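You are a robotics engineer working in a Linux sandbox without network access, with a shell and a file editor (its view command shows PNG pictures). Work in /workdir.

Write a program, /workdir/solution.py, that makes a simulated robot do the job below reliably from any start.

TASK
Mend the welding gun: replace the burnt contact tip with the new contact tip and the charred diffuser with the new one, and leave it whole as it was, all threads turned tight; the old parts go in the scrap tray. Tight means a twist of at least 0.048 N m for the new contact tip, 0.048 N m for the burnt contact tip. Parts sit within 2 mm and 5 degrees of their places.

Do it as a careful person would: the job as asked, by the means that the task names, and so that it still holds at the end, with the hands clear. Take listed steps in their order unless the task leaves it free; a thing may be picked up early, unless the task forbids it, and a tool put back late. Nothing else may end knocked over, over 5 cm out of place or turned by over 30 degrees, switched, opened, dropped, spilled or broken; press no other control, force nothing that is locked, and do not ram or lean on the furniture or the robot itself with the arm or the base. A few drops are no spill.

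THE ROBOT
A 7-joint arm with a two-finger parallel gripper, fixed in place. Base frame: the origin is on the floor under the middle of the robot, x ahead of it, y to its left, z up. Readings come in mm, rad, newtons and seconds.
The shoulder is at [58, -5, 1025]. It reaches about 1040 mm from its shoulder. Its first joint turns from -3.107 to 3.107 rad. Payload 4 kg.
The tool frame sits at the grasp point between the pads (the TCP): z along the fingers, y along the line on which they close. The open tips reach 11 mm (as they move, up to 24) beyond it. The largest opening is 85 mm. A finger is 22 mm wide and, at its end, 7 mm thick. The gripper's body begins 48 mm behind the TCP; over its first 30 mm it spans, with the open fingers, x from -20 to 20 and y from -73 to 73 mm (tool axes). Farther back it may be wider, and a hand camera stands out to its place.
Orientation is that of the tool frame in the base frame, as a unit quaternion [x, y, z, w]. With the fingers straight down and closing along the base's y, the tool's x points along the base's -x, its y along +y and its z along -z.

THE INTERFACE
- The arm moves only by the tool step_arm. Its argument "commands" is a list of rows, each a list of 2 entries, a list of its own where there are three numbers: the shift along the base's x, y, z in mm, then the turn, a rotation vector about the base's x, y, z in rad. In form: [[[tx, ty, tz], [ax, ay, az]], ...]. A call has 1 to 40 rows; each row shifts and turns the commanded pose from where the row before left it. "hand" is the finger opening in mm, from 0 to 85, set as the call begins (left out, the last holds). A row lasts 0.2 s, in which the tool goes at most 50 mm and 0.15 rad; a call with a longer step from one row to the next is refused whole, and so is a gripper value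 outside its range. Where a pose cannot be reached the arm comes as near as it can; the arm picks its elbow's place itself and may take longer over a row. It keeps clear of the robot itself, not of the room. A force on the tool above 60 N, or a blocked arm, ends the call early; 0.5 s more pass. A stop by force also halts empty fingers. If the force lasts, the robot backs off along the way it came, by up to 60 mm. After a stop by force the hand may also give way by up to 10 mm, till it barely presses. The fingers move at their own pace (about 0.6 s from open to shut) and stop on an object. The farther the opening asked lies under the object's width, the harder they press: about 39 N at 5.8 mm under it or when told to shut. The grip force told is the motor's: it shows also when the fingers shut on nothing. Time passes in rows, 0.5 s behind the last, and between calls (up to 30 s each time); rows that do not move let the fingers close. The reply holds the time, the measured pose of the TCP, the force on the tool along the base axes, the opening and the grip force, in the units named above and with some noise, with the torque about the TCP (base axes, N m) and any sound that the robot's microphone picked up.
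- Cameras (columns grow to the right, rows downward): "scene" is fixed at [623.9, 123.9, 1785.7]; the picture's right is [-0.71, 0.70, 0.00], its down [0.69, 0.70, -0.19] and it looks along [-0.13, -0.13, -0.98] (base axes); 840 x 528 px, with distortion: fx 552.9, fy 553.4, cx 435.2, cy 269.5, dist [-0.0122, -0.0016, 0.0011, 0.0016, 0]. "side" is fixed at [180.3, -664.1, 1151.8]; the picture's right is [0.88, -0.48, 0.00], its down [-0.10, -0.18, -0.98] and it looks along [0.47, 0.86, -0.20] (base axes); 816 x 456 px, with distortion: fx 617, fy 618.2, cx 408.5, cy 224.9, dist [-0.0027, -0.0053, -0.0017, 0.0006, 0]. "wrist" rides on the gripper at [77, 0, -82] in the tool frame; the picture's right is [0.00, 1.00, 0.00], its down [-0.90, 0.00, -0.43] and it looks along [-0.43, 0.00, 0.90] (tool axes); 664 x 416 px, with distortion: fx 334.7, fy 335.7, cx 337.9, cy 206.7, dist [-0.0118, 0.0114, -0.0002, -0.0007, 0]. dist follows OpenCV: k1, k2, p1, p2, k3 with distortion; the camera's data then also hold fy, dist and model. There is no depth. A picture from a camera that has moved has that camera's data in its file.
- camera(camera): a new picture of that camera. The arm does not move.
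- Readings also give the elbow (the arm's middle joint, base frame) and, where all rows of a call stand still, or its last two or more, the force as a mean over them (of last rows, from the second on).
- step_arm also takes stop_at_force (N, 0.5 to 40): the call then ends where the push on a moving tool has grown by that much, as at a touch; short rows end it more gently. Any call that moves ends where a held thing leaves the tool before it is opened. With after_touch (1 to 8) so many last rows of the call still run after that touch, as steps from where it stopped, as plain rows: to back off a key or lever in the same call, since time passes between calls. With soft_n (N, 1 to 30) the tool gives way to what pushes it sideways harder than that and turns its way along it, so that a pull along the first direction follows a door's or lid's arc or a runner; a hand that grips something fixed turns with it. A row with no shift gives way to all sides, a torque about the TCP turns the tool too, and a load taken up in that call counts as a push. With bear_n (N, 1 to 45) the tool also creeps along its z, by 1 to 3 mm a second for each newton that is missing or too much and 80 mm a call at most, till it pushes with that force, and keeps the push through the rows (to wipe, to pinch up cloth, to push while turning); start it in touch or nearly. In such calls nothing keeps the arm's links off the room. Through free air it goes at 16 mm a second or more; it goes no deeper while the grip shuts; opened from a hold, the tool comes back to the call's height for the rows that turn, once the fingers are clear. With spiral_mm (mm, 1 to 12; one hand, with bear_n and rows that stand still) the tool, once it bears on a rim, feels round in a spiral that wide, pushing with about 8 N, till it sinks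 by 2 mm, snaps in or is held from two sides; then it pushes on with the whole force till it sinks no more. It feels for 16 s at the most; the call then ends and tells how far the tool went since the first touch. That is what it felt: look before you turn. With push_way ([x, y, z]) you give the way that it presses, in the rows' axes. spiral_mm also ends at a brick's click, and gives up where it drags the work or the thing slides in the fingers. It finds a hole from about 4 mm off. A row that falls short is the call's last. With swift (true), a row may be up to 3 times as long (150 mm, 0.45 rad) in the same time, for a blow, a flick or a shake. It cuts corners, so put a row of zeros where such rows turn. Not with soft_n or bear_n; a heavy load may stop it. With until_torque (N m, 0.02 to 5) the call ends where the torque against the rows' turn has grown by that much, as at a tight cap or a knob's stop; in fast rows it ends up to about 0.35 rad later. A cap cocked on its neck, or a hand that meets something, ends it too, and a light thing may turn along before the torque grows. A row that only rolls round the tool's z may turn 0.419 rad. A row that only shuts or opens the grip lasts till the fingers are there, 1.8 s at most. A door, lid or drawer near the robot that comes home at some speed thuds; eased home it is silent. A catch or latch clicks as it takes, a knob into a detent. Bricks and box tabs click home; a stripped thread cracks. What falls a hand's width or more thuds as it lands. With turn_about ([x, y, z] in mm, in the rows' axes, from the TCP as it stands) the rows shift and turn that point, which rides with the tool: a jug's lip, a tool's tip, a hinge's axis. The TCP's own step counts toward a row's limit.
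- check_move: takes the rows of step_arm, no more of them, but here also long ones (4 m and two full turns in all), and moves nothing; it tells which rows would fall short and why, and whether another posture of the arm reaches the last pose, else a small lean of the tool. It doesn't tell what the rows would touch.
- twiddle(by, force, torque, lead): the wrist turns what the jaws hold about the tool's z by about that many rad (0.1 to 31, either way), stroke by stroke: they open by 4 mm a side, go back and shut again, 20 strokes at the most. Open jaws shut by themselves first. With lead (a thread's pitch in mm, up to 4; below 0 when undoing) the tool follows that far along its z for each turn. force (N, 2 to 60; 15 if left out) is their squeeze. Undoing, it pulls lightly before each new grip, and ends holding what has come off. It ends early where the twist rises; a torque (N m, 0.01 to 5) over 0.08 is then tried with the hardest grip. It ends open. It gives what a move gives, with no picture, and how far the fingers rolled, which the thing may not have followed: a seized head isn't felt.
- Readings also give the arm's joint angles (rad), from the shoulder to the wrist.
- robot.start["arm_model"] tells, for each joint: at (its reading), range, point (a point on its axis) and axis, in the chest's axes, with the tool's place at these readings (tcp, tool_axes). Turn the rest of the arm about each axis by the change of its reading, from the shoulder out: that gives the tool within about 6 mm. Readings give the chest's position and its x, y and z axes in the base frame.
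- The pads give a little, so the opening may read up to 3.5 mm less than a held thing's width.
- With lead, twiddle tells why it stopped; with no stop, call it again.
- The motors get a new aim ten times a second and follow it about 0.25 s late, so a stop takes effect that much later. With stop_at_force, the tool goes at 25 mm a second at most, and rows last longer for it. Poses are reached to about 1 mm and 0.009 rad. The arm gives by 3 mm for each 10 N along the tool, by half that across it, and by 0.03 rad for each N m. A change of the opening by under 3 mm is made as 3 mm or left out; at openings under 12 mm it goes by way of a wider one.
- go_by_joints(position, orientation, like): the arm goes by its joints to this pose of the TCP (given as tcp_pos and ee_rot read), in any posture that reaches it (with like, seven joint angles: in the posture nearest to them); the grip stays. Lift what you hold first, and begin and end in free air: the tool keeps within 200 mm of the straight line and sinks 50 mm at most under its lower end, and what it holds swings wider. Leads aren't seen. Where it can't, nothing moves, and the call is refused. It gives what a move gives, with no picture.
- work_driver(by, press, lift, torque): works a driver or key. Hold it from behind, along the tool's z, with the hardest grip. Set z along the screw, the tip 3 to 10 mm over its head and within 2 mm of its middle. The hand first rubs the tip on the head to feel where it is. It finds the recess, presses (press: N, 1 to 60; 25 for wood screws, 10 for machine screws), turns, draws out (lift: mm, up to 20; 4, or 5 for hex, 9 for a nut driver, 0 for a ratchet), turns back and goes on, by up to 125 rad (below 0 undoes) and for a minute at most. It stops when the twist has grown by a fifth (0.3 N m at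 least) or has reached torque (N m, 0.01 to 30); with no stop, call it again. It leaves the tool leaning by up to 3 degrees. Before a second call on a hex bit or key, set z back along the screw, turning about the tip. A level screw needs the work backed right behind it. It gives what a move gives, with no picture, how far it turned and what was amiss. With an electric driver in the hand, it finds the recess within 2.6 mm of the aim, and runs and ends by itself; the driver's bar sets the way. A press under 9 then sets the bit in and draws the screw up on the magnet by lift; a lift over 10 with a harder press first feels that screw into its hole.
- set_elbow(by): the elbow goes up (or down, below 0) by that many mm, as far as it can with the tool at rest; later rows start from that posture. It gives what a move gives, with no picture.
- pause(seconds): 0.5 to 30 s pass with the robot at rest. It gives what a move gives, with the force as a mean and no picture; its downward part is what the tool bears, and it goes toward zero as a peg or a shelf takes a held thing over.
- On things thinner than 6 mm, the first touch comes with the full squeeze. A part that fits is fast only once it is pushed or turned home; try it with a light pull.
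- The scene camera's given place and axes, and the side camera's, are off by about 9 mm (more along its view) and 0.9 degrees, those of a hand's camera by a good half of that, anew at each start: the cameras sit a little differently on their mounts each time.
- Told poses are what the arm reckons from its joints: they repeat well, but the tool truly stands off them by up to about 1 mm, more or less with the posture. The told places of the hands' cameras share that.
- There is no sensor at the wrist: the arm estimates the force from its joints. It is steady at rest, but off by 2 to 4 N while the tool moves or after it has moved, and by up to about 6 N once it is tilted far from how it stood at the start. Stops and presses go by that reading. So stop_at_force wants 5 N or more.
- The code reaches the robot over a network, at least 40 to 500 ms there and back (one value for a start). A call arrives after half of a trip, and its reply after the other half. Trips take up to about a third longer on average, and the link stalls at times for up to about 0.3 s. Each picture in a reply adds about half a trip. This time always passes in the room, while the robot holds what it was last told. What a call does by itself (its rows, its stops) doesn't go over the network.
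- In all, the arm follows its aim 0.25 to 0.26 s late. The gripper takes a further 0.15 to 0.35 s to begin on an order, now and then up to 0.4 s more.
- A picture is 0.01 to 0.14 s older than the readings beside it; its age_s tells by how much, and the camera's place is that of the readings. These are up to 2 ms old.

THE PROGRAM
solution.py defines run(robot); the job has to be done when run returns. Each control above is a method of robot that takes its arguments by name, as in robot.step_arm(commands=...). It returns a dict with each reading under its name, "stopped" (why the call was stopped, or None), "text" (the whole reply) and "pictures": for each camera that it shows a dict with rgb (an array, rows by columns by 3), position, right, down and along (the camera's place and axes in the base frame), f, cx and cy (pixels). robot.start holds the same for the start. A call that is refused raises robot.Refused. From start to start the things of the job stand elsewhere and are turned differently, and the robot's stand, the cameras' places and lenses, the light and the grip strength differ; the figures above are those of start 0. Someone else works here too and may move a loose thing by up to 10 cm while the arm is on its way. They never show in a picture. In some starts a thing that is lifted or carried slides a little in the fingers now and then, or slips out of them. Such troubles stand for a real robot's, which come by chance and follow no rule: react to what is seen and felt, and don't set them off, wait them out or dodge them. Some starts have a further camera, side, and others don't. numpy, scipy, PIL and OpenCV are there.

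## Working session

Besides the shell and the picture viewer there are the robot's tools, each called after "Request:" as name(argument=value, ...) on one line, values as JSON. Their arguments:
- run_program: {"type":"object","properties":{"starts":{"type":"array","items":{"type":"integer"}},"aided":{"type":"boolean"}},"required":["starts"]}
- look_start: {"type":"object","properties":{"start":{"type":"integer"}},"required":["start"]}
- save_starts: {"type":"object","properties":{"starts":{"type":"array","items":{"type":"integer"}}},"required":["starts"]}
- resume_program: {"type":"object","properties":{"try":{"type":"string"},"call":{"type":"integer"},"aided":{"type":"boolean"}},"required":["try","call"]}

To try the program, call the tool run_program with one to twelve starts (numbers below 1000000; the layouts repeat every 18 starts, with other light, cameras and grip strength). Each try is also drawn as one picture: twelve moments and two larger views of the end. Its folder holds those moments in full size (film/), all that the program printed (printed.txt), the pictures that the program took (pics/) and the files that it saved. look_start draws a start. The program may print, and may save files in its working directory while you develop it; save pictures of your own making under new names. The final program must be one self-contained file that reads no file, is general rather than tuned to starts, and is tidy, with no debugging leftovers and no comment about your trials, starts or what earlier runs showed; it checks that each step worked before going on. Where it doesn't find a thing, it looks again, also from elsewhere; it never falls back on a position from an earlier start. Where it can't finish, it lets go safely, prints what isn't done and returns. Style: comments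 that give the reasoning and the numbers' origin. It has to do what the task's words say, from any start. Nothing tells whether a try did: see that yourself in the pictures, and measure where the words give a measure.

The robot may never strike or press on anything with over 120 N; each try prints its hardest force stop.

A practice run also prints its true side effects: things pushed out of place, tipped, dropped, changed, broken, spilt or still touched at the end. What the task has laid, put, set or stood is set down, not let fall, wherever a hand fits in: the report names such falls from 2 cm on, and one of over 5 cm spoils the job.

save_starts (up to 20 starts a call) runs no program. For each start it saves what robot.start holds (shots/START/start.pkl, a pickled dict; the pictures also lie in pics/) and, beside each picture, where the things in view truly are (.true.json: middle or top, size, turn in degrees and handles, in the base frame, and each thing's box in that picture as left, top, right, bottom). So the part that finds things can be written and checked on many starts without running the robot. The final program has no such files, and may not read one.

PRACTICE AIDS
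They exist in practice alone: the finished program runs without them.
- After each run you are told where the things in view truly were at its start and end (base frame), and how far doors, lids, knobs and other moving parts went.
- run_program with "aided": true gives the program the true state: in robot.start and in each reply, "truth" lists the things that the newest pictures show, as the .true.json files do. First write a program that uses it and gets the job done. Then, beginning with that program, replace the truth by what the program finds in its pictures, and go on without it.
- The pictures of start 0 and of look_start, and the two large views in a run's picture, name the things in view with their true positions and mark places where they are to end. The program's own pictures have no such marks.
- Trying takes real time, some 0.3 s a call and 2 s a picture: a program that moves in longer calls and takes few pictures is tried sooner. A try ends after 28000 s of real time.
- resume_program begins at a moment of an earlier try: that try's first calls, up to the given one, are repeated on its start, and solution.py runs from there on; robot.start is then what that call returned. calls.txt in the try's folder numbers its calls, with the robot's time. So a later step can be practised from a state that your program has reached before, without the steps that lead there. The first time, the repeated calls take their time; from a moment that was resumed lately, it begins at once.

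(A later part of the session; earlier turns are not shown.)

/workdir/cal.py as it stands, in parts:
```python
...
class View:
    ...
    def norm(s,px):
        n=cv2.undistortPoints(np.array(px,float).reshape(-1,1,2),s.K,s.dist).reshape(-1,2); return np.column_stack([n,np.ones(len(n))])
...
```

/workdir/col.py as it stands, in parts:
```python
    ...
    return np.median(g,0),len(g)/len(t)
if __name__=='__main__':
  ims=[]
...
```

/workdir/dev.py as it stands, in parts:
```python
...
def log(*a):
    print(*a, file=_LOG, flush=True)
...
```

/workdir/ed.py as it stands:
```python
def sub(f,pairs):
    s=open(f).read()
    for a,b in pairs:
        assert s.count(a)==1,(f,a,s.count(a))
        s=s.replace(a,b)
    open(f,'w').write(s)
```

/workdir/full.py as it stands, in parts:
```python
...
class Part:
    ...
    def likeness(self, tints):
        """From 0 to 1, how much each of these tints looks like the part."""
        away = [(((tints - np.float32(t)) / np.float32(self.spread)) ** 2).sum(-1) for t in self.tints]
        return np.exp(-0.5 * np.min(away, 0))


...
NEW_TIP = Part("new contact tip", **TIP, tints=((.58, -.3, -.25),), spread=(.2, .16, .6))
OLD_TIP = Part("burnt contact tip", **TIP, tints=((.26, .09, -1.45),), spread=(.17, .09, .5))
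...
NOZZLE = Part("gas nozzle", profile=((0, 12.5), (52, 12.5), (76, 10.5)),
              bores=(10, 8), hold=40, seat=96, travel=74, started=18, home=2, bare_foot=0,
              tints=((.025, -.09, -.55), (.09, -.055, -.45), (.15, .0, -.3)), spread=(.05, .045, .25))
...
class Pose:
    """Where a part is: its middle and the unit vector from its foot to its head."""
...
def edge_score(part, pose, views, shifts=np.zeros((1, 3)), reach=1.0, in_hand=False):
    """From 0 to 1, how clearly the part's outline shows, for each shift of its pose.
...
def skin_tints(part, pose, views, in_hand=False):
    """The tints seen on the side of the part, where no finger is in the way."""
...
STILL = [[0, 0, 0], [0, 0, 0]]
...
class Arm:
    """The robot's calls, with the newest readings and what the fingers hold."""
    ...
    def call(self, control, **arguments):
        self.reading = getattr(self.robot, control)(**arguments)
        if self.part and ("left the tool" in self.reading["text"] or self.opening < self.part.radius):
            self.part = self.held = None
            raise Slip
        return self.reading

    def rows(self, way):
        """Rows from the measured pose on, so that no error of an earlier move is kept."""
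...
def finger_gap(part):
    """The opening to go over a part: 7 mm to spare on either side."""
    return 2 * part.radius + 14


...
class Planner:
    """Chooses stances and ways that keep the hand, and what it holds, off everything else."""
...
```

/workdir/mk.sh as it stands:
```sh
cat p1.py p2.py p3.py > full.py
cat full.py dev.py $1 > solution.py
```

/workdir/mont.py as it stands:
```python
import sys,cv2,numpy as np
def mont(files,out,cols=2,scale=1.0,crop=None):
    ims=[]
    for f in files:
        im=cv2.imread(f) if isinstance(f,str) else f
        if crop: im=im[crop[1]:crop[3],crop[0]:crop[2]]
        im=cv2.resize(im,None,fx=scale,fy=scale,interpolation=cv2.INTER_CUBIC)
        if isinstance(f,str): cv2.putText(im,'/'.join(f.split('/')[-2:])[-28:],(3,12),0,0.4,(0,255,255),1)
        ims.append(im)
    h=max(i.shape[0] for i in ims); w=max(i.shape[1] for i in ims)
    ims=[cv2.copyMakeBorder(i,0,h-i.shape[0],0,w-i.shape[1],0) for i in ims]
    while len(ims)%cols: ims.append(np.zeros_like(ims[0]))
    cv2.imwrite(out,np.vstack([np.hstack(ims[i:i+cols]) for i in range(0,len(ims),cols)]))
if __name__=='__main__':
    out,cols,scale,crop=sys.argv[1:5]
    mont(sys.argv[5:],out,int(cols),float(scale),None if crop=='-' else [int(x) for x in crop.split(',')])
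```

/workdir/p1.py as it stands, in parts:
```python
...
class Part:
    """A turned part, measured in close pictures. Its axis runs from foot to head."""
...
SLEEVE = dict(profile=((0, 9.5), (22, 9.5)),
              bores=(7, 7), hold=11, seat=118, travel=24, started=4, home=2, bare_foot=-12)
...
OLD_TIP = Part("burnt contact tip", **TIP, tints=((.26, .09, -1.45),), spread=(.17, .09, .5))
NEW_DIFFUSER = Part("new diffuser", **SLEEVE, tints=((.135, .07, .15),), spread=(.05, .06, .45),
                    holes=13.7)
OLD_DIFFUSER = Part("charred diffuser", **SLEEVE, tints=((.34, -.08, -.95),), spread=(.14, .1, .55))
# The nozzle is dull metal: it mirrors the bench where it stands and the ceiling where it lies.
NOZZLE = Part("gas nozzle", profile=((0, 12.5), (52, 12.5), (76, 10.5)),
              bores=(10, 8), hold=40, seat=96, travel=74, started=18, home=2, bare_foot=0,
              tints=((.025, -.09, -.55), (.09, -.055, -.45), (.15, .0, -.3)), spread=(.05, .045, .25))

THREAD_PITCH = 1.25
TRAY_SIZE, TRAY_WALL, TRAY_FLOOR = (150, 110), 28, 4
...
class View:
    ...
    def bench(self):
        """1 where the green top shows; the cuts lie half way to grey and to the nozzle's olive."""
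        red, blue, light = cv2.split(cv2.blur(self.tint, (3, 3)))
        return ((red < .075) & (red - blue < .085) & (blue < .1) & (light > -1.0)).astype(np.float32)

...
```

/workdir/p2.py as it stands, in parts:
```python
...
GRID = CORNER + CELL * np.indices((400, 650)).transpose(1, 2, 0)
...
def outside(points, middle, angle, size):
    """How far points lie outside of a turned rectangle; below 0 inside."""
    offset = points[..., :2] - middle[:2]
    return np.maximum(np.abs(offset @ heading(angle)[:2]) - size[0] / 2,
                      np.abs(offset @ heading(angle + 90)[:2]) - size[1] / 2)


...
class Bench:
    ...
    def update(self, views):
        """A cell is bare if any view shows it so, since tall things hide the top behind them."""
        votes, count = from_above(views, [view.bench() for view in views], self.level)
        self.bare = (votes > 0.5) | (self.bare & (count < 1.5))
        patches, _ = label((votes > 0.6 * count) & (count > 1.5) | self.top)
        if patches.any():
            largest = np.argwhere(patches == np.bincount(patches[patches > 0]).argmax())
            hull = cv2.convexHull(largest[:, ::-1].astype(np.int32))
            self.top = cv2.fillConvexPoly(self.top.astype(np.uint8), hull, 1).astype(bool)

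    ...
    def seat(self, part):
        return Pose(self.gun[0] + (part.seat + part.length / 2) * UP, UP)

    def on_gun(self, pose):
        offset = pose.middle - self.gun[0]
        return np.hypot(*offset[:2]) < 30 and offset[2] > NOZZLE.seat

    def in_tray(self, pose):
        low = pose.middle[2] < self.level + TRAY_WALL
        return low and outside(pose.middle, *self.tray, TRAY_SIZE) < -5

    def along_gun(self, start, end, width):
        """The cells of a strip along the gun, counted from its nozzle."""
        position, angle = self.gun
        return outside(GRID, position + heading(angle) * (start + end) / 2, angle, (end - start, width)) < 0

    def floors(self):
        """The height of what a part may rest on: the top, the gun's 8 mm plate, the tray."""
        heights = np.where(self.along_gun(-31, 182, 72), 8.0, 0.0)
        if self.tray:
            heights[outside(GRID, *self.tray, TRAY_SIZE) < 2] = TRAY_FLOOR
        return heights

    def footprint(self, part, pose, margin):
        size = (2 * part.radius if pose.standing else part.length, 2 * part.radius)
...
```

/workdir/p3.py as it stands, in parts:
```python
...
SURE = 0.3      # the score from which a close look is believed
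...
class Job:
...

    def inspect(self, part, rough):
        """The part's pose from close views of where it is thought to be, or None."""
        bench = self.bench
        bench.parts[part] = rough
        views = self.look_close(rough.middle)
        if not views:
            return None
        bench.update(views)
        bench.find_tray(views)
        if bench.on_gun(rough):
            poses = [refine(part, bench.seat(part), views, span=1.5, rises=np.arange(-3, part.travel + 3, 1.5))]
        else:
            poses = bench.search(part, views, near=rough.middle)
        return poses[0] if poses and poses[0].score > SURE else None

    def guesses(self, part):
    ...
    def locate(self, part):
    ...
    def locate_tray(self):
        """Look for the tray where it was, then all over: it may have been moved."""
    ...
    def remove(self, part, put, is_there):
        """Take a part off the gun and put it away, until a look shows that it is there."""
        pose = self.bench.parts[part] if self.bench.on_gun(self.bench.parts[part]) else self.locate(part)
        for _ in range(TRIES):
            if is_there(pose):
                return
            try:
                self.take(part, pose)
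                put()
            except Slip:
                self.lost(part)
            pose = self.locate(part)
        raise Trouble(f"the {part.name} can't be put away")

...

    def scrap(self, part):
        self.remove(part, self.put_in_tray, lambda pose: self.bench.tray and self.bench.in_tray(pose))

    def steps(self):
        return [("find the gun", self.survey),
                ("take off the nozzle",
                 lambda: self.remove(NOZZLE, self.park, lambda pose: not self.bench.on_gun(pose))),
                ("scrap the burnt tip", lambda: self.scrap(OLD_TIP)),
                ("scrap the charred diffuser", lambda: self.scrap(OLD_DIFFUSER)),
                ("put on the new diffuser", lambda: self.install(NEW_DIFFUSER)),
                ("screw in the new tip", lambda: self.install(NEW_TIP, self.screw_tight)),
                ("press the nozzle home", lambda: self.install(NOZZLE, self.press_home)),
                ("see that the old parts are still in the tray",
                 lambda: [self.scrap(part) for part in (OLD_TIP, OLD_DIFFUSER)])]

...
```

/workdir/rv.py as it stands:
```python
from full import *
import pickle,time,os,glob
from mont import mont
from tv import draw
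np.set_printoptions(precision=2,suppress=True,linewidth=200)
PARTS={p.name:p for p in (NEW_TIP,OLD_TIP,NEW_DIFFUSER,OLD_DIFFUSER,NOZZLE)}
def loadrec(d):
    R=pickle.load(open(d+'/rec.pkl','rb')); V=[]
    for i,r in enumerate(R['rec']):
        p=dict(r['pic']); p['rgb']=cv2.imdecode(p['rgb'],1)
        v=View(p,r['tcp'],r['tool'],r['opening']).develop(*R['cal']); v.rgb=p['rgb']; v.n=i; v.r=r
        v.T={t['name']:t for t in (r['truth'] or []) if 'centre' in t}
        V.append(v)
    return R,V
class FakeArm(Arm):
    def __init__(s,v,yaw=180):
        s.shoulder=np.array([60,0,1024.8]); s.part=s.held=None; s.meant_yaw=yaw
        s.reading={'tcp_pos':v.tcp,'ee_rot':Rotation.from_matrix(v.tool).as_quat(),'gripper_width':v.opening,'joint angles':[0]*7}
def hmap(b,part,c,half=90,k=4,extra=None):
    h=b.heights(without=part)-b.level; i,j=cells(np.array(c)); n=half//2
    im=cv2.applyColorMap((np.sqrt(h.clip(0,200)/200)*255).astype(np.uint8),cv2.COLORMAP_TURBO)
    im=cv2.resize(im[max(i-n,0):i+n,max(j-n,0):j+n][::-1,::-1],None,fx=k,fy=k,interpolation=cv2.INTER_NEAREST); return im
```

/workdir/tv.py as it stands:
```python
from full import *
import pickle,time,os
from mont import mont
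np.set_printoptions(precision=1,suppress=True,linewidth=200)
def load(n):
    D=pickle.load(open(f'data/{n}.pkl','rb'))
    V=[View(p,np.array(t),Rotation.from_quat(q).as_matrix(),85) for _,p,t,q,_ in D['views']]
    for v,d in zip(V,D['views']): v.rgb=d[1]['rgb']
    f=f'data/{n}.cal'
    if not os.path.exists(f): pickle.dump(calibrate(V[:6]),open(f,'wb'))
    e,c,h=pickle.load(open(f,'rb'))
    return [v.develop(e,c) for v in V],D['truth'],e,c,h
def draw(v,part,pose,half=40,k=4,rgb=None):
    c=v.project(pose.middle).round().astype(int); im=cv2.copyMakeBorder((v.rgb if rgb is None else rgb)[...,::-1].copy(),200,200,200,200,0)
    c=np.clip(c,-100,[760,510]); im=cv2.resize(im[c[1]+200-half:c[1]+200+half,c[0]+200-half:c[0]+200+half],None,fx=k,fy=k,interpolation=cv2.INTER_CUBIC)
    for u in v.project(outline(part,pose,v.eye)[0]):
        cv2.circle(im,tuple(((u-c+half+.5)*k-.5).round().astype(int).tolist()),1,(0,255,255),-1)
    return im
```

View /workdir/v/a.png

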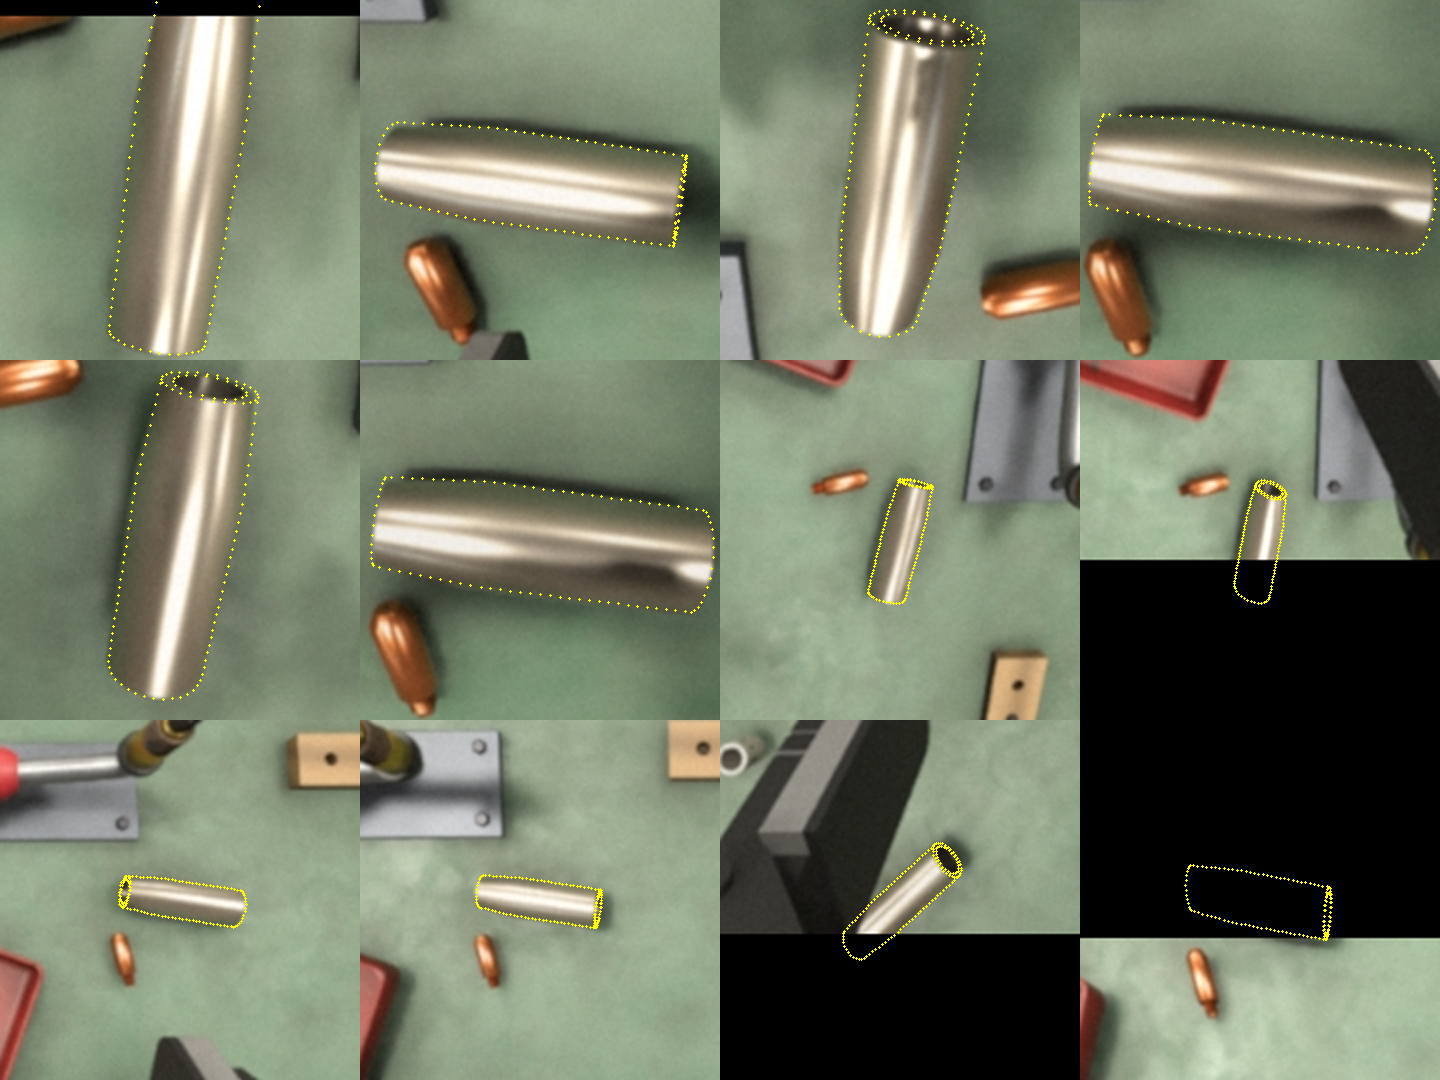

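```bash
cd /workdir && cat > ds.py <<'E'
"""Collect, from recorded runs, tints at true poses of close looks."""
from rv import *
import sys
from multiprocessing import Pool
def one(d):
    if not os.path.exists(d+'/rec.pkl'): return []
    R,V=loadrec(d); out=[]
    for L in R['log']:
        if L[0]=='search': name,idx,poses=L[1],L[2],L[7]
        elif L[0]=='refine': name,idx,poses=L[1],L[2],[L[6]]
        else: continue
        if not idx: continue
        part=PARTS[name]; vs=[V[i] for i in idx]
        T=None
        for v in vs[::-1]:
            if name in v.T: T=v.T[name]; break
        for k,(m,a,s) in enumerate(poses):
            p=Pose(m,a); ok=T is not None and np.linalg.norm(m-T['centre'])<3.5 and (p.standing==(T['tilt']<30 or T['tilt']>150))
            near=T is not None and np.linalg.norm(m-T['centre'])<part.length
            t=skin_tints(part,p,vs)
            if len(t)==0: continue
            out.append(dict(run=d[5:],part=name,kind=L[0],n=len(idx),idx=idx,k=k,ok=ok,near=near,standing=p.standing,z=m[2],m=m,a=a,edge=edge_score(part,p,vs)[0],t=t,each=[skin_tints(part,p,[v]) for v in vs]))
    return out
if __name__=='__main__':
    ds=[d for pat in sys.argv[1:] for d in sorted(glob.glob('runs/%s_*'%pat))]
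    with Pool(4) as P: D=sum(P.map(one,ds),[])
    pickle.dump(D,open('v/ds.pkl','wb')); print(len(D))
E
nproc; time python3 ds.py 017 021 022 024
cat > a11.py <<'E'
from rv import *
D=pickle.load(open('v/ds.pkl','rb'))
for name,part in PARTS.items():
    print('==',name)
    for d in D: 
        if d['part']==name: d['col']=part.likeness(d['t']).mean(); d['s']=d['edge']*d['col']**.5
    for close in (1,0):
        S=[d for d in D if d['part']==name and (d['n']<=3)==close]
        G=[d for d in S if d['ok'] and d['k']==0]; B=[d for d in S if not d['near']]
        for nm,X in (('true',G),('false',B)):
            if X: print('close' if close else 'far',nm,len(X),*['%s %s'%(k,np.percentile([d[k] for d in X],[0,5,50,95,100]).round(2)) for k in ('edge','col','s')])
        if close:
            for d in sorted(G,key=lambda d:d['s'])[:5]: print('     T',d['run'],d['idx'],d['m'].round(),'%.2f %.2f %.2f'%(d['edge'],d['col'],d['s']),np.percentile(d['t'],[15,50,85],axis=0).T.round(2).tolist())
            for d in sorted(B,key=lambda d:-d['s'])[:4]: print('     F',d['run'],d['idx'],d['m'].round(),d['standing'],'%.2f %.2f %.2f'%(d['edge'],d['col'],d['s']))
E
python3 a11.py
```

```text
2
2357
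== new contact tip
close true 96 edge [0.6  0.61 0.67 0.71 0.73] col [0.41 0.43 0.52 0.62 0.71] s [0.41 0.44 0.47 0.54 0.6 ]
close false 140 edge [0.13 0.19 0.28 0.4  0.44] col [0.   0.   0.   0.26 0.43] s [0.   0.   0.02 0.16 0.21]
     T 024_start30 [32, 33] [679. 150. 894.] 0.60 0.47 0.41 [[0.4, 0.54, 0.64], [-0.46, -0.32, -0.15], [-0.9, -0.67, -0.37]]
     T 024_start34 [31] [ 631. -163.  746.] 0.65 0.41 0.42 [[0.59, 0.71, 0.74], [-0.49, -0.44, -0.32], [-1.02, -0.79, -0.26]]
     T 021_start24 [32, 33] [579.  51. 893.] 0.63 0.45 0.42 [[0.41, 0.56, 0.64], [-0.52, -0.34, -0.13], [-0.9, -0.63, -0.39]]
     T 017_start20 [32] [450. -53. 747.] 0.67 0.41 0.43 [[0.61, 0.7, 0.74], [-0.52, -0.45, -0.34], [-1.01, -0.77, -0.28]]
     T 021_start27 [33, 34] [631.  51. 898.] 0.64 0.47 0.43 [[0.36, 0.53, 0.64], [-0.45, -0.28, -0.1], [-0.78, -0.54, -0.24]]
     F 024_start34 [29, 30] [583. -46. 746.] False 0.39 0.29 0.21
     F 024_start31 [26, 27] [654. -93. 746.] False 0.39 0.29 0.21
     F 021_start26 [26, 27] [596. 104. 746.] False 0.41 0.23 0.19
     F 021_start24 [26, 27] [ 596. -185.  746.] False 0.30 0.43 0.19
far true 32 edge [0.63 0.64 0.7  0.73 0.73] col [0.45 0.58 0.66 0.72 0.73] s [0.45 0.49 0.56 0.61 0.62]
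far false 165 edge [0.21 0.3  0.45 0.57 0.61] col [0.   0.   0.01 0.01 0.24] s [0.01 0.01 0.03 0.05 0.18]
== burnt contact tip
close true 41 edge [0.58 0.59 0.61 0.63 0.64] col [0.47 0.53 0.59 0.66 0.68] s [0.43 0.43 0.47 0.5  0.51]
close false 244 edge [0.09 0.17 0.34 0.49 0.55] col [0.   0.   0.15 0.41 0.69] s [0.   0.01 0.14 0.26 0.38]
     T 024_start32 [14, 15] [473. 233. 762.] 0.61 0.50 0.43 [[0.23, 0.31, 0.43], [0.06, 0.1, 0.13], [-1.19, -1.03, -0.84]]
     T 024_start32 [42, 43] [473. 234. 762.] 0.63 0.47 0.43 [[0.28, 0.39, 0.55], [0.02, 0.07, 0.1], [-1.66, -1.31, -0.94]]
     T 024_start33 [46, 47] [420. 309. 762.] 0.60 0.53 0.43 [[0.25, 0.3, 0.41], [0.08, 0.11, 0.13], [-1.14, -1.05, -0.84]]
     T 021_start21 [14, 15] [577. 474. 762.] 0.59 0.55 0.44 [[0.25, 0.32, 0.5], [0.07, 0.1, 0.14], [-1.39, -1.13, -0.91]]
     T 021_start21 [44, 45] [578. 474. 762.] 0.58 0.57 0.44 [[0.25, 0.34, 0.49], [0.06, 0.1, 0.12], [-1.33, -1.11, -0.98]]
     F 021_start25 [43, 44] [522. 244. 759.] True 0.54 0.51 0.38
     F 024_start30 [42, 43] [690. 329. 755.] False 0.51 0.46 0.35
     F 024_start32 [14, 15] [583. 266. 746.] False 0.45 0.56 0.34
     F 017_start18 [14, 15] [667. 289. 759.] True 0.44 0.46 0.30
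== new diffuser
close true 65 edge [0.5  0.51 0.56 0.6  0.63] col [0.27 0.43 0.7  0.86 0.88] s [0.28 0.36 0.47 0.54 0.58]
close false 132 edge [0.12 0.15 0.23 0.41 0.69] col [0.   0.   0.02 0.71 0.81] s [0.   0.   0.03 0.18 0.2 ]
     T 024_start34 [22] [670. 158. 751.] 0.54 0.27 0.28 [[0.11, 0.12, 0.13], [-0.0, 0.0, 0.02], [-0.45, -0.35, -0.3]]
     T 021_start25 [20, 21] [591.  50. 752.] 0.56 0.31 0.31 [[0.12, 0.13, 0.14], [0.0, 0.02, 0.04], [-0.58, -0.41, -0.3]]
     T 024_start34 [20, 21] [670. 158. 751.] 0.53 0.39 0.33 [[0.1, 0.13, 0.13], [-0.01, 0.01, 0.04], [-0.54, -0.25, -0.14]]
     T 021_start26 [20, 21] [568. 144. 751.] 0.53 0.46 0.36 [[0.11, 0.12, 0.14], [0.01, 0.03, 0.06], [-0.41, -0.3, -0.18]]
     T 021_start35 [22] [548.  85. 751.] 0.52 0.48 0.36 [[0.11, 0.12, 0.14], [0.02, 0.03, 0.05], [-0.42, -0.31, -0.15]]
     F 017_start20 [20, 21] [692. -26. 750.] False 0.25 0.65 0.20
     F 021_start21 [20, 21] [539. -10. 750.] False 0.42 0.21 0.19
     F 024_start34 [20, 21] [773.  81. 750.] False 0.23 0.65 0.18
     F 024_start34 [23, 24] [733. 281. 750.] False 0.21 0.80 0.18
far true 30 edge [0.47 0.5  0.54 0.58 0.6 ] col [0.44 0.47 0.71 0.82 0.83] s [0.31 0.34 0.46 0.52 0.55]
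far false 193 edge [0.16 0.22 0.32 0.48 0.57] col [0.01 0.03 0.59 0.86 0.96] s [0.04 0.07 0.19 0.27 0.3 ]
== charred diffuser
close true 41 edge [0.53 0.58 0.61 0.63 0.65] col [0.36 0.47 0.6  0.66 0.69] s [0.38 0.41 0.47 0.5  0.51]
close false 253 edge [0.1  0.14 0.3  0.43 0.55] col [0.   0.   0.02 0.1  0.31] s [0.   0.01 0.03 0.1  0.19]
     T 024_start34 [47, 48] [492. 392. 755.] 0.62 0.38 0.38 [[0.35, 0.38, 0.67], [-0.08, -0.0, 0.04], [-1.87, -1.25, -0.94]]
     T 024_start34 [18, 19] [492. 392. 755.] 0.63 0.36 0.38 [[0.35, 0.38, 0.7], [-0.08, 0.01, 0.04], [-1.87, -1.21, -0.98]]
     T 017_start21 [24, 25] [510. 324. 751.] 0.53 0.61 0.41 [[0.32, 0.34, 0.36], [-0.07, -0.06, -0.03], [-0.63, -0.41, -0.33]]
     T 024_start30 [44, 45] [556. 336. 756.] 0.61 0.47 0.42 [[0.33, 0.37, 0.56], [-0.03, -0.0, 0.05], [-1.67, -1.16, -0.97]]
     T 021_start24 [54, 55] [454. 146. 755.] 0.62 0.48 0.43 [[0.36, 0.39, 0.44], [-0.02, 0.02, 0.04], [-1.49, -1.14, -0.87]]
     F 021_start29 [51, 52] [491. 283. 755.] True 0.35 0.31 0.19
     F 024_start34 [18, 19] [579. 359. 750.] False 0.42 0.11 0.14
     F 024_start32 [18, 19] [440.  62. 749.] False 0.34 0.16 0.13
     F 024_start30 [44, 45] [685. 360. 752.] True 0.41 0.10 0.13
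far true 2 edge [0.58 0.59 0.61 0.64 0.65] col [0.47 0.48 0.53 0.57 0.58] s [0.44 0.44 0.44 0.45 0.45]
far false 12 edge [0.36 0.37 0.42 0.52 0.53] col [0.   0.   0.08 0.1  0.1 ] s [0.01 0.02 0.11 0.15 0.15]
== gas nozzle
close true 156 edge [0.38 0.41 0.48 0.57 0.61] col [0.23 0.56 0.75 0.9  0.94] s [0.2  0.36 0.41 0.5  0.54]
close false 390 edge [0.09 0.14 0.26 0.4  0.55] col [0.   0.   0.02 0.24 0.39] s [0.   0.   0.03 0.13 0.18]
     T 024_start36 [9, 10] [604.  46. 752.] 0.41 0.23 0.20 [[0.14, 0.17, 0.19], [-0.02, 0.04, 0.1], [-0.38, 0.08, 0.42]]
     T 024_start36 [17, 18] [604.  47. 752.] 0.43 0.29 0.23 [[0.13, 0.18, 0.2], [-0.01, 0.03, 0.11], [-0.47, -0.06, 0.44]]
     T 024_start36 [30, 31] [604.  46. 752.] 0.42 0.33 0.24 [[0.14, 0.18, 0.21], [-0.03, 0.02, 0.07], [-0.54, -0.18, 0.21]]
     T 024_start32 [38, 39] [581.  51. 882.] 0.46 0.53 0.33 [[0.09, 0.14, 0.21], [-0.07, -0.03, 0.0], [-0.47, -0.36, -0.1]]
     T 024_start32 [36] [440.  52. 778.] 0.38 0.79 0.34 [[0.04, 0.06, 0.07], [-0.08, -0.07, -0.05], [-0.46, -0.42, -0.37]]
     F 024_start36 [32] [780. 509. 752.] False 0.29 0.39 0.18
     F 021_start31 [59, 60] [631. 292. 752.] False 0.38 0.22 0.18
     F 024_start36 [19, 20] [682. 340. 752.] False 0.32 0.30 0.17
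     F 024_start36 [33, 34] [793. 512. 752.] False 0.29 0.33 0.17
far true 8 edge [0.42 0.44 0.51 0.55 0.55] col [0.31 0.33 0.73 0.82 0.82] s [0.25 0.26 0.45 0.48 0.48]
far false 50 edge [0.23 0.28 0.44 0.51 0.53] col [0.   0.   0.   0.35 0.37] s [0.   0.   0.02 0.21 0.24]
real	0m13.299s
user	0m22.754s
sys	0m3.033s
```

```bash
cd /workdir && cat > a12.py <<'E'
from rv import *
D=pickle.load(open('v/ds.pkl','rb')); part=OLD_TIP
B=[d for d in D if d['part']==part.name and d['n']<=3 and not d['near']]
for d in B: d['s']=d['edge']*part.likeness(d['t']).mean()**.5
ims=[]
for d in sorted(B,key=lambda d:-d['s'])[:10]:
    R,V=loadrec('runs/'+d['run']); p=Pose(d['m'],d['a'])
    print(d['run'],d['m'].round(),'%.2f %.2f'%(d['edge'],d['s']),[len(t) for t in d['each']],['%.2f'%edge_score(part,p,[V[i]])[0] for i in d['idx']],np.percentile(d['t'],[15,50,85],axis=0).T.round(2).tolist())
    ims+=[draw(V[i],part,p,half=60,k=2) for i in d['idx']]
mont(ims,'v/a.png',6)
E
python3 a12.py
```

```text
021_start25 [522. 244. 759.] 0.54 0.38 [35, 0] ['0.54', '0.00'] [[0.07, 0.15, 0.17], [0.07, 0.13, 0.17], [-1.91, -1.71, -1.39]]
024_start30 [690. 329. 755.] 0.51 0.35 [0, 35] ['0.00', '0.51'] [[0.14, 0.15, 0.19], [0.15, 0.17, 0.17], [-1.48, -1.17, -0.71]]
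024_start32 [583. 266. 746.] 0.45 0.34 [35, 0] ['0.45', '0.00'] [[0.15, 0.18, 0.21], [0.06, 0.11, 0.14], [-1.6, -1.16, -0.66]]
017_start18 [667. 289. 759.] 0.44 0.30 [35, 0] ['0.44', '0.00'] [[0.07, 0.11, 0.17], [0.11, 0.15, 0.21], [-1.78, -1.55, -1.36]]
024_start32 [575. 251. 758.] 0.49 0.30 [35, 7] ['0.49', '0.03'] [[0.17, 0.21, 0.72], [0.15, 0.17, 0.22], [-1.78, -1.35, -1.08]]
024_start34 [493. 399. 762.] 0.43 0.30 [35, 35] ['0.40', '0.46'] [[0.28, 0.35, 0.39], [-0.02, 0.02, 0.07], [-1.37, -1.17, -0.99]]
024_start32 [589. 205. 754.] 0.55 0.29 [35, 0] ['0.55', '0.00'] [[0.14, 0.18, 0.32], [0.15, 0.19, 0.22], [-1.74, -1.22, -0.33]]
021_start28 [431. 361. 747.] 0.35 0.29 [35, 0] ['0.37', '0.05'] [[0.13, 0.15, 0.17], [0.1, 0.11, 0.14], [-1.36, -1.29, -1.17]]
024_start34 [577. 423. 746.] 0.41 0.27 [35, 0] ['0.41', '0.00'] [[0.04, 0.15, 0.18], [-0.03, 0.03, 0.1], [-2.04, -1.65, -1.35]]
021_start25 [277. 254. 759.] 0.36 0.27 [31, 0] ['0.36', '0.00'] [[0.11, 0.13, 0.14], [0.11, 0.13, 0.14], [-1.22, -1.18, -1.14]]
```

```bash
cd /workdir && cat > moved.py <<'E'
import pickle,glob,sys,numpy as np,os
for d in [d for pat in sys.argv[1:] for d in sorted(glob.glob('runs/%s_*'%pat))]:
    if not os.path.exists(d+'/rec.pkl'): continue
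    R=pickle.load(open(d+'/rec.pkl','rb')); last={}; first={}
    for r in R['rec']:
        for t in r['truth'] or []:
            if 'centre' not in t: continue
            n=t['name']; c=np.array(t['centre'],float)
            if n in last and np.linalg.norm(c-last[n][0])>8 and r['part']!=n and last[n][2]!=n and abs(c[2]-last[n][0][2])<6:
                print(d[5:],n,'calls',last[n][1],r['call'],last[n][0],c,'hand',r['tcp'].round())
            last[n]=(c,r['call'],r['part'])
E
python3 moved.py 017 021 022 024; grep -l "left the tool" runs/0*/printed.txt runs/0*/log.txt | xargs grep -B3 -A3 "left the tool" | cut -c1-220 | head -90
```

```text
021_start25 new diffuser calls 109 113 [604. 110. 751.] [591.  50. 751.] hand [603. 109. 812.]
021_start27 new contact tip calls 136 139 [603. -33. 746.] [560.  10. 746.] hand [605. -31. 806.]
021_start27 new contact tip calls 146 158 [560.  10. 746.] [585. -31. 746.] hand [579.  14. 868.]
021_start28 new contact tip calls 150 169 [607.  18. 746.] [584.  36. 746.] hand [569.  46. 819.]
021_start29 charred diffuser calls 316 319 [491. 282. 755.] [506. 309. 755.] hand [492. 282. 815.]
024_start35 new contact tip calls 147 169 [626. 142. 746.] [572.  60. 746.] hand [566.  61. 818.]
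runs/010_start9/printed.txt-hand t 457.0 p [502.3, -199.9, 800.0] err [ 0.8 -0.1  0. ] [-0.   0.2  0.1] F [1.8, 0.4, 2.2] T [0.08, 0.36, 0.02] w 25.2 38.9 mean force: [1.09, 0.07, 1.85]
runs/010_start9/printed.txt-go t 459.1 p [501.8, -199.5, 990.0] err [0.3 0.3 0. ] [-0.   0.2  0.1] F [1.4, -1.0, -0.6] T [0.11, 0.19, -0.19] w 25.2 39.1 
runs/010_start9/printed.txt-   truth gas nozzle [501.0, -199.0, 968.0] -90.0 1
runs/010_start9/printed.txt:go t 461.3 p [571.3, -67.7, 989.4] err [ -58.1 -116.5   -0.6] [-0.3  0.3 -0. ] F [0.9, -0.9, 0.7] T [0.13, 0.12, -0.15] w 14.9 0.1 heard: thud | stopped in row 4: the held thing left the tool;
runs/010_start9/printed.txt-go t 463.4 p [629.5, 49.3, 978.3] err [0.1 0.5 0.3] [ 0.1 -0.1  0.1] F [0.3, -2.0, 2.0] T [0.15, -0.07, -0.13] w 14.9 0.1 
runs/010_start9/printed.txt-   truth gas nozzle [542.0, -135.0, 778.0] -76.0 0
runs/010_start9/printed.txt-down t 469.2 p [629.6, 48.7, 904.2] err [ 0.2 -0.1 24.2] [0.1 0.  0.1] F [1.2, 1.1, 2.9] T [-0.16, 0.16, -0.03] w 14.9 0.0 stopped in row 22: the force on the tool changed by as much as was as
--
runs/021_start27/printed.txt-   refine new contact tip [28] [561.1  11.4 746.1] d [-0.2  0.4  0. ] 0.44  err [1.1 1.4 0.1] tilt 90
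runs/021_start27/printed.txt-  grip new contact tip [560.2  11.5 768.2] yaw 176 pitch -12 w 11.9 f 45 [-3.7 -0.  21.8] 102
runs/021_start27/printed.txt-put_on #150 378s
runs/021_start27/printed.txt:   #152 380s step_arm {} [570.0, 13.6, 849.9] F [-0.4, 0.5, 1.2] w 0.0 stopped in row 7: the held thing left the tool
runs/021_start27/printed.txt-LOST #152 380s new contact tip
runs/021_start27/printed.txt-   #154 384s pause {'seconds': 2} [569.9, 13.9, 849.8] F [-0.2, 0.6, 1.1] w 25.8 
runs/021_start27/printed.txt-   search new contact tip [29, 30] [([586.0, -30.0, 746.0], 'L-14', (0.54)), ([589.0, -30.0, 758.0], 'S-1', (0.31)), ([589.0, -31.0, 758.0], 'S1', (0.28))] 
--
runs/021_start28/printed.txt-   refine new contact tip [28] [608.6  18.9 746.8] d [0.2 1.6 0. ] 0.53  err [1.6 0.9 0.8] tilt 90
runs/021_start28/printed.txt-  grip new contact tip [604.3  18.8 767. ] yaw 353 pitch 0 w 12.0 f 40 [-4.1  0.  20.2] 90
runs/021_start28/printed.txt-put_on #161 430s
runs/021_start28/printed.txt:   #163 433s step_arm {} [576.0, 42.4, 819.7] F [0.9, 0.6, -2.2] w 0.0 stopped in row 9: the held thing left the tool
runs/021_start28/printed.txt-LOST #163 433s new contact tip
runs/021_start28/printed.txt-   #165 438s pause {'seconds': 2} [575.9, 42.4, 819.7] F [0.9, 0.3, -2.3] w 26.0 
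runs/021_start28/printed.txt-   search new contact tip [29, 30] [([585.0, 37.0, 747.0], 'L153', (0.52)), ([581.0, 45.0, 759.0], 'S1', (0.21)), ([687.0, -1.0, 747.0], 'L-96', (0.13))] 
--
runs/024_start36/printed.txt-Stopped: the gas nozzle can't be found. Not done: take off the nozzle; scrap the burnt tip; scrap the charred diffuser; put on the new diffuser; screw in the new tip; press the nozzle home; s
runs/024_start36/printed.txt:cpu 35 elbow 1138 {'LOST': 1, 'LOOK_OVER': 2, 'left the tool': 1, '-> None': 7, 'take #': 1}
--
runs/024_start36/log.txt-  grip gas nozzle [680.1 100.4 892.1] yaw 270 pitch -0 w 25.2 f 49 [-0.2 -0.  18.3] 0
runs/024_start36/log.txt-   #29 62s step_arm {'bear_n': 16} [680.4, 100.4, 911.9] F [1.2, 0.1, -1.2] w 25.2 heard: pop
runs/024_start36/log.txt-park #30 65s
runs/024_start36/log.txt:   #32 70s step_arm {} [602.4, -15.4, 816.5] F [1.6, 2.3, 0.8] w 0.0 stopped in row 16: the held thing left the tool
runs/024_start36/log.txt-LOST #32 70s gas nozzle
runs/024_start36/log.txt-   #34 74s pause {'seconds': 2} [602.3, -15.3, 816.1] F [1.5, 0.5, 0.8] w 38.9 
runs/024_start36/log.txt-   search gas nozzle [9, 10] [([604.0, 46.0, 752.0], 'L81', (0.2)), ([602.0, 38.0, 778.0], 'S1', (0.1)), ([598.0, 87.0, 778.0], 'S1', (0.09))] 
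```

```bash
cd /workdir && python3 - <<'E'
from ed import sub
sub('p1.py',[
("""NEW_DIFFUSER = Part("new diffuser", **SLEEVE, tints=((.135, .07, .15),), spread=(.05, .06, .45),
                    holes=13.7)
OLD_DIFFUSER = Part("charred diffuser", **SLEEVE, tints=((.34, -.08, -.95),), spread=(.14, .1, .55))
""","""# The diffusers' second tints are those in the hand's shade and in the red tray.
NEW_DIFFUSER = Part("new diffuser", **SLEEVE, holes=13.7,
                    tints=((.135, .07, .15), (.12, .015, -.3)), spread=(.05, .06, .45))
OLD_DIFFUSER = Part("charred diffuser", **SLEEVE,
                    tints=((.34, -.08, -.85), (.4, -.01, -1.3)), spread=(.14, .1, .55))
"""),
("""              tints=((.025, -.09, -.55), (.09, -.055, -.45), (.15, .0, -.3)), spread=(.05, .045, .25))
""","""              tints=((.025, -.09, -.55), (.09, -.055, -.45), (.165, -.005, -.3),
                     (.18, .05, .1), (.145, .1, .45)), spread=(.05, .045, .25))
"""),
])
sub('p2.py',[
("""        patches, _ = label(""","""        if self.tray and self.bare[outside(GRID, *self.tray, TRAY_SIZE) < -5].mean() > 0.1:
            self.tray = None      # it has been moved
        patches, _ = label("""),
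])
sub('p3.py',[
("""    def inspect(self, part, rough):
""","""    def inspect(self, part, rough, again=True):
"""),
("""        return poses[0] if poses and poses[0].score > SURE else None
""","""        if not poses or poses[0].score < SURE:
            return None
        if bench.on_gun(rough) or np.linalg.norm(poses[0].middle[:2] - rough.middle[:2]) < 35:
            return poses[0]
        # Farther off only one of the views shows it, and one alone is easily deceived.
        return self.inspect(part, poses[0], again=False) if again else None
"""),
("""    def scrap(self, part):
        self.remove(part, self.put_in_tray, lambda pose: self.bench.tray and self.bench.in_tray(pose))
""","""    def in_tray(self, pose):
        if not self.bench.tray:
            self.locate_tray()
        return self.bench.in_tray(pose)

    def scrap(self, part):
        self.remove(part, self.put_in_tray, self.in_tray)

    def take_out(self, part):
        \"\"\"Scrap a part. If it goes astray on the way, the mending needn't wait: the last step sees to it.\"\"\"
        try:
            self.scrap(part)
        except Trouble:
            if self.arm.part or self.inspect(part, self.bench.seat(part)):
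                raise
            del self.bench.parts[part]
"""),
("""lambda: self.scrap(OLD_TIP)),
                ("scrap the charred diffuser", lambda: self.scrap(OLD_DIFFUSER)),""",
"""lambda: self.take_out(OLD_TIP)),
                ("scrap the charred diffuser", lambda: self.take_out(OLD_DIFFUSER)),"""),
("""        pose = self.bench.parts[part] if self.bench.on_gun(self.bench.parts[part]) else self.locate(part)
""","""        pose = self.bench.parts.get(part)
        if not (pose and self.bench.on_gun(pose)):
            pose = self.locate(part)
"""),
("""                ("see that the old parts are still in the tray",""","""                ("see that the old parts are in the tray","""),
])
E
grep -n "tray" p2.py p3.py | grep -v '"""'; python3 a11.py | grep -v "^far"
```

```text
p2.py:124:    # Being unlike bench and tray helps where shade or glare spoil a part's own colour.
p2.py:146:        self.gun = self.tray = None      # each (position, heading) once it is found
p2.py:156:        if self.tray and self.bare[outside(GRID, *self.tray, TRAY_SIZE) < -5].mean() > 0.1:
p2.py:157:            self.tray = None      # it has been moved
p2.py:171:    def find_tray(self, views):
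p2.py:178:                self.tray = np.r_[middle, self.level], angle
p2.py:189:    def in_tray(self, pose):
p2.py:191:        return low and outside(pose.middle, *self.tray, TRAY_SIZE) < -5
p2.py:201:        if self.tray:
p2.py:202:            heights[outside(GRID, *self.tray, TRAY_SIZE) < 2] = TRAY_FLOOR
p2.py:214:        if self.tray:
p2.py:215:            heights[np.abs(outside(GRID, *self.tray, TRAY_SIZE) + 2) < 5] = TRAY_WALL
p3.py:484:        self.bench.find_tray(views)
p3.py:531:        self.bench.find_tray(views)
p3.py:562:        bench.find_tray(views)
p3.py:598:    def locate_tray(self):
p3.py:601:        if bench.tray and self.planner.go(self.planner.lookouts(bench.tray[0], 170)):
p3.py:602:            if bench.find_tray([self.look()]):
p3.py:605:            if bench.find_tray(self.look_over(stops)):
p3.py:607:        raise Trouble("the scrap tray can't be found")
p3.py:730:    def put_in_tray(self):
p3.py:732:        self.locate_tray()
p3.py:733:        middle, angle = self.bench.tray
p3.py:735:                  if part != self.arm.part and self.bench.in_tray(pose)]
p3.py:857:    def in_tray(self, pose):
p3.py:858:        if not self.bench.tray:
p3.py:859:            self.locate_tray()
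p3.py:860:        return self.bench.in_tray(pose)
p3.py:863:        self.remove(part, self.put_in_tray, self.in_tray)
p3.py:883:                ("see that the old parts are in the tray",
p3.py:911:        print("The gun is mended and the old parts are in the scrap tray.")
== new contact tip
close true 96 edge [0.6  0.61 0.67 0.71 0.73] col [0.41 0.43 0.52 0.62 0.71] s [0.41 0.44 0.47 0.54 0.6 ]
close false 140 edge [0.13 0.19 0.28 0.4  0.44] col [0.   0.   0.   0.26 0.43] s [0.   0.   0.02 0.16 0.21]
     T 024_start30 [32, 33] [679. 150. 894.] 0.60 0.47 0.41 [[0.4, 0.54, 0.64], [-0.46, -0.32, -0.15], [-0.9, -0.67, -0.37]]
     T 024_start34 [31] [ 631. -163.  746.] 0.65 0.41 0.42 [[0.59, 0.71, 0.74], [-0.49, -0.44, -0.32], [-1.02, -0.79, -0.26]]
     T 021_start24 [32, 33] [579.  51. 893.] 0.63 0.45 0.42 [[0.41, 0.56, 0.64], [-0.52, -0.34, -0.13], [-0.9, -0.63, -0.39]]
     T 017_start20 [32] [450. -53. 747.] 0.67 0.41 0.43 [[0.61, 0.7, 0.74], [-0.52, -0.45, -0.34], [-1.01, -0.77, -0.28]]
     T 021_start27 [33, 34] [631.  51. 898.] 0.64 0.47 0.43 [[0.36, 0.53, 0.64], [-0.45, -0.28, -0.1], [-0.78, -0.54, -0.24]]
     F 024_start34 [29, 30] [583. -46. 746.] False 0.39 0.29 0.21
     F 024_start31 [26, 27] [654. -93. 746.] False 0.39 0.29 0.21
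     F 021_start26 [26, 27] [596. 104. 746.] False 0.41 0.23 0.19
     F 021_start24 [26, 27] [ 596. -185.  746.] False 0.30 0.43 0.19
== burnt contact tip
close true 41 edge [0.58 0.59 0.61 0.63 0.64] col [0.47 0.53 0.59 0.66 0.68] s [0.43 0.43 0.47 0.5  0.51]
close false 244 edge [0.09 0.17 0.34 0.49 0.55] col [0.   0.   0.15 0.41 0.69] s [0.   0.01 0.14 0.26 0.38]
     T 024_start32 [14, 15] [473. 233. 762.] 0.61 0.50 0.43 [[0.23, 0.31, 0.43], [0.06, 0.1, 0.13], [-1.19, -1.03, -0.84]]
     T 024_start32 [42, 43] [473. 234. 762.] 0.63 0.47 0.43 [[0.28, 0.39, 0.55], [0.02, 0.07, 0.1], [-1.66, -1.31, -0.94]]
     T 024_start33 [46, 47] [420. 309. 762.] 0.60 0.53 0.43 [[0.25, 0.3, 0.41], [0.08, 0.11, 0.13], [-1.14, -1.05, -0.84]]
     T 021_start21 [14, 15] [577. 474. 762.] 0.59 0.55 0.44 [[0.25, 0.32, 0.5], [0.07, 0.1, 0.14], [-1.39, -1.13, -0.91]]
     T 021_start21 [44, 45] [578. 474. 762.] 0.58 0.57 0.44 [[0.25, 0.34, 0.49], [0.06, 0.1, 0.12], [-1.33, -1.11, -0.98]]
     F 021_start25 [43, 44] [522. 244. 759.] True 0.54 0.51 0.38
     F 024_start30 [42, 43] [690. 329. 755.] False 0.51 0.46 0.35
     F 024_start32 [14, 15] [583. 266. 746.] False 0.45 0.56 0.34
     F 017_start18 [14, 15] [667. 289. 759.] True 0.44 0.46 0.30
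== new diffuser
close true 65 edge [0.5  0.51 0.56 0.6  0.63] col [0.27 0.43 0.7  0.86 0.88] s [0.28 0.36 0.47 0.54 0.58]
close false 132 edge [0.12 0.15 0.23 0.41 0.69] col [0.   0.   0.02 0.71 0.81] s [0.   0.   0.03 0.18 0.2 ]
     T 024_start34 [22] [670. 158. 751.] 0.54 0.27 0.28 [[0.11, 0.12, 0.13], [-0.0, 0.0, 0.02], [-0.45, -0.35, -0.3]]
     T 021_start25 [20, 21] [591.  50. 752.] 0.56 0.31 0.31 [[0.12, 0.13, 0.14], [0.0, 0.02, 0.04], [-0.58, -0.41, -0.3]]
     T 024_start34 [20, 21] [670. 158. 751.] 0.53 0.39 0.33 [[0.1, 0.13, 0.13], [-0.01, 0.01, 0.04], [-0.54, -0.25, -0.14]]
     T 021_start26 [20, 21] [568. 144. 751.] 0.53 0.46 0.36 [[0.11, 0.12, 0.14], [0.01, 0.03, 0.06], [-0.41, -0.3, -0.18]]
     T 021_start35 [22] [548.  85. 751.] 0.52 0.48 0.36 [[0.11, 0.12, 0.14], [0.02, 0.03, 0.05], [-0.42, -0.31, -0.15]]
     F 017_start20 [20, 21] [692. -26. 750.] False 0.25 0.65 0.20
     F 021_start21 [20, 21] [539. -10. 750.] False 0.42 0.21 0.19
     F 024_start34 [20, 21] [773.  81. 750.] False 0.23 0.65 0.18
     F 024_start34 [23, 24] [733. 281. 750.] False 0.21 0.80 0.18
== charred diffuser
close true 41 edge [0.53 0.58 0.61 0.63 0.65] col [0.36 0.47 0.6  0.66 0.69] s [0.38 0.41 0.47 0.5  0.51]
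close false 253 edge [0.1  0.14 0.3  0.43 0.55] col [0.   0.   0.02 0.1  0.31] s [0.   0.01 0.03 0.1  0.19]
     T 024_start34 [47, 48] [492. 392. 755.] 0.62 0.38 0.38 [[0.35, 0.38, 0.67], [-0.08, -0.0, 0.04], [-1.87, -1.25, -0.94]]
     T 024_start34 [18, 19] [492. 392. 755.] 0.63 0.36 0.38 [[0.35, 0.38, 0.7], [-0.08, 0.01, 0.04], [-1.87, -1.21, -0.98]]
     T 017_start21 [24, 25] [510. 324. 751.] 0.53 0.61 0.41 [[0.32, 0.34, 0.36], [-0.07, -0.06, -0.03], [-0.63, -0.41, -0.33]]
     T 024_start30 [44, 45] [556. 336. 756.] 0.61 0.47 0.42 [[0.33, 0.37, 0.56], [-0.03, -0.0, 0.05], [-1.67, -1.16, -0.97]]
     T 021_start24 [54, 55] [454. 146. 755.] 0.62 0.48 0.43 [[0.36, 0.39, 0.44], [-0.02, 0.02, 0.04], [-1.49, -1.14, -0.87]]
     F 021_start29 [51, 52] [491. 283. 755.] True 0.35 0.31 0.19
     F 024_start34 [18, 19] [579. 359. 750.] False 0.42 0.11 0.14
     F 024_start32 [18, 19] [440.  62. 749.] False 0.34 0.16 0.13
     F 024_start30 [44, 45] [685. 360. 752.] True 0.41 0.10 0.13
== gas nozzle
close true 156 edge [0.38 0.41 0.48 0.57 0.61] col [0.23 0.56 0.75 0.9  0.94] s [0.2  0.36 0.41 0.5  0.54]
close false 390 edge [0.09 0.14 0.26 0.4  0.55] col [0.   0.   0.02 0.24 0.39] s [0.   0.   0.03 0.13 0.18]
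     T 024_start36 [9, 10] [604.  46. 752.] 0.41 0.23 0.20 [[0.14, 0.17, 0.19], [-0.02, 0.04, 0.1], [-0.38, 0.08, 0.42]]
     T 024_start36 [17, 18] [604.  47. 752.] 0.43 0.29 0.23 [[0.13, 0.18, 0.2], [-0.01, 0.03, 0.11], [-0.47, -0.06, 0.44]]
     T 024_start36 [30, 31] [604.  46. 752.] 0.42 0.33 0.24 [[0.14, 0.18, 0.21], [-0.03, 0.02, 0.07], [-0.54, -0.18, 0.21]]
     T 024_start32 [38, 39] [581.  51. 882.] 0.46 0.53 0.33 [[0.09, 0.14, 0.21], [-0.07, -0.03, 0.0], [-0.47, -0.36, -0.1]]
     T 024_start32 [36] [440.  52. 778.] 0.38 0.79 0.34 [[0.04, 0.06, 0.07], [-0.08, -0.07, -0.05], [-0.46, -0.42, -0.37]]
     F 024_start36 [32] [780. 509. 752.] False 0.29 0.39 0.18
     F 021_start31 [59, 60] [631. 292. 752.] False 0.38 0.22 0.18
     F 024_start36 [19, 20] [682. 340. 752.] False 0.32 0.30 0.17
     F 024_start36 [33, 34] [793. 512. 752.] False 0.29 0.33 0.17
```

```bash
cd /workdir && cat > xd.py <<'E'

# practice only: let parts fall out of the fingers on their way, to exercise the recovery
import random
_follow = Arm.follow; _go = Planner.go; ARMED = {}; RNG = random.Random(); P_DROP = 0.7; IN_GO = [False]
def _goo(s, *a, **k):
    IN_GO[0] = True
    try: return _go(s, *a, **k)
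    finally: IN_GO[0] = False
Planner.go = _goo
def _drop(arm, way):
    if not ARMED:
        RNG.seed(int(SPY.start['pictures']['wrist']['rgb'].astype(int).sum()))
        for p in (NOZZLE, OLD_TIP, OLD_DIFFUSER, NEW_TIP, NEW_DIFFUSER): ARMED[p] = RNG.random() < P_DROP
    part = arm.part
    if part and IN_GO[0] and ARMED[part] and len(way) > 6 and (part is not NOZZLE or RNG.random() < .6):
        ARMED[part] = False
        k = RNG.randrange(3, len(way) - 1)
        _follow(arm, way[:k]); arm.part = arm.held = None
        log('  DROPPED', part.name, arm.position)
        arm.call('step_arm', commands=[STILL] * 2 + arm.rows(way[k:k + 1]), hand=finger_gap(part) + 6)
        raise Slip
    _follow(arm, way)
Arm.follow = _drop
E
sh mk.sh xd.py; python3 a11.py | grep "^==\|^close"
```

```text
== new contact tip
close true 96 edge [0.6  0.61 0.67 0.71 0.73] col [0.41 0.43 0.52 0.62 0.71] s [0.41 0.44 0.47 0.54 0.6 ]
close false 140 edge [0.13 0.19 0.28 0.4  0.44] col [0.   0.   0.   0.26 0.43] s [0.   0.   0.02 0.16 0.21]
== burnt contact tip
close true 41 edge [0.58 0.59 0.61 0.63 0.64] col [0.47 0.53 0.59 0.66 0.68] s [0.43 0.43 0.47 0.5  0.51]
close false 244 edge [0.09 0.17 0.34 0.49 0.55] col [0.   0.   0.15 0.41 0.69] s [0.   0.01 0.14 0.26 0.38]
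== new diffuser
close true 65 edge [0.5  0.51 0.56 0.6  0.63] col [0.62 0.71 0.83 0.9  0.92] s [0.43 0.45 0.51 0.56 0.59]
close false 132 edge [0.12 0.15 0.23 0.41 0.69] col [0.   0.   0.03 0.71 0.81] s [0.   0.   0.04 0.18 0.2 ]
== charred diffuser
close true 41 edge [0.53 0.58 0.61 0.63 0.65] col [0.56 0.67 0.75 0.87 0.89] s [0.44 0.48 0.52 0.58 0.61]
close false 253 edge [0.1  0.14 0.3  0.43 0.55] col [0.   0.   0.03 0.23 0.4 ] s [0.   0.01 0.05 0.15 0.22]
== gas nozzle
close true 156 edge [0.38 0.41 0.48 0.57 0.61] col [0.52 0.6  0.75 0.9  0.94] s [0.34 0.36 0.41 0.5  0.54]
close false 390 edge [0.09 0.14 0.26 0.4  0.55] col [0.   0.   0.03 0.38 0.51] s [0.   0.   0.04 0.16 0.24]
```

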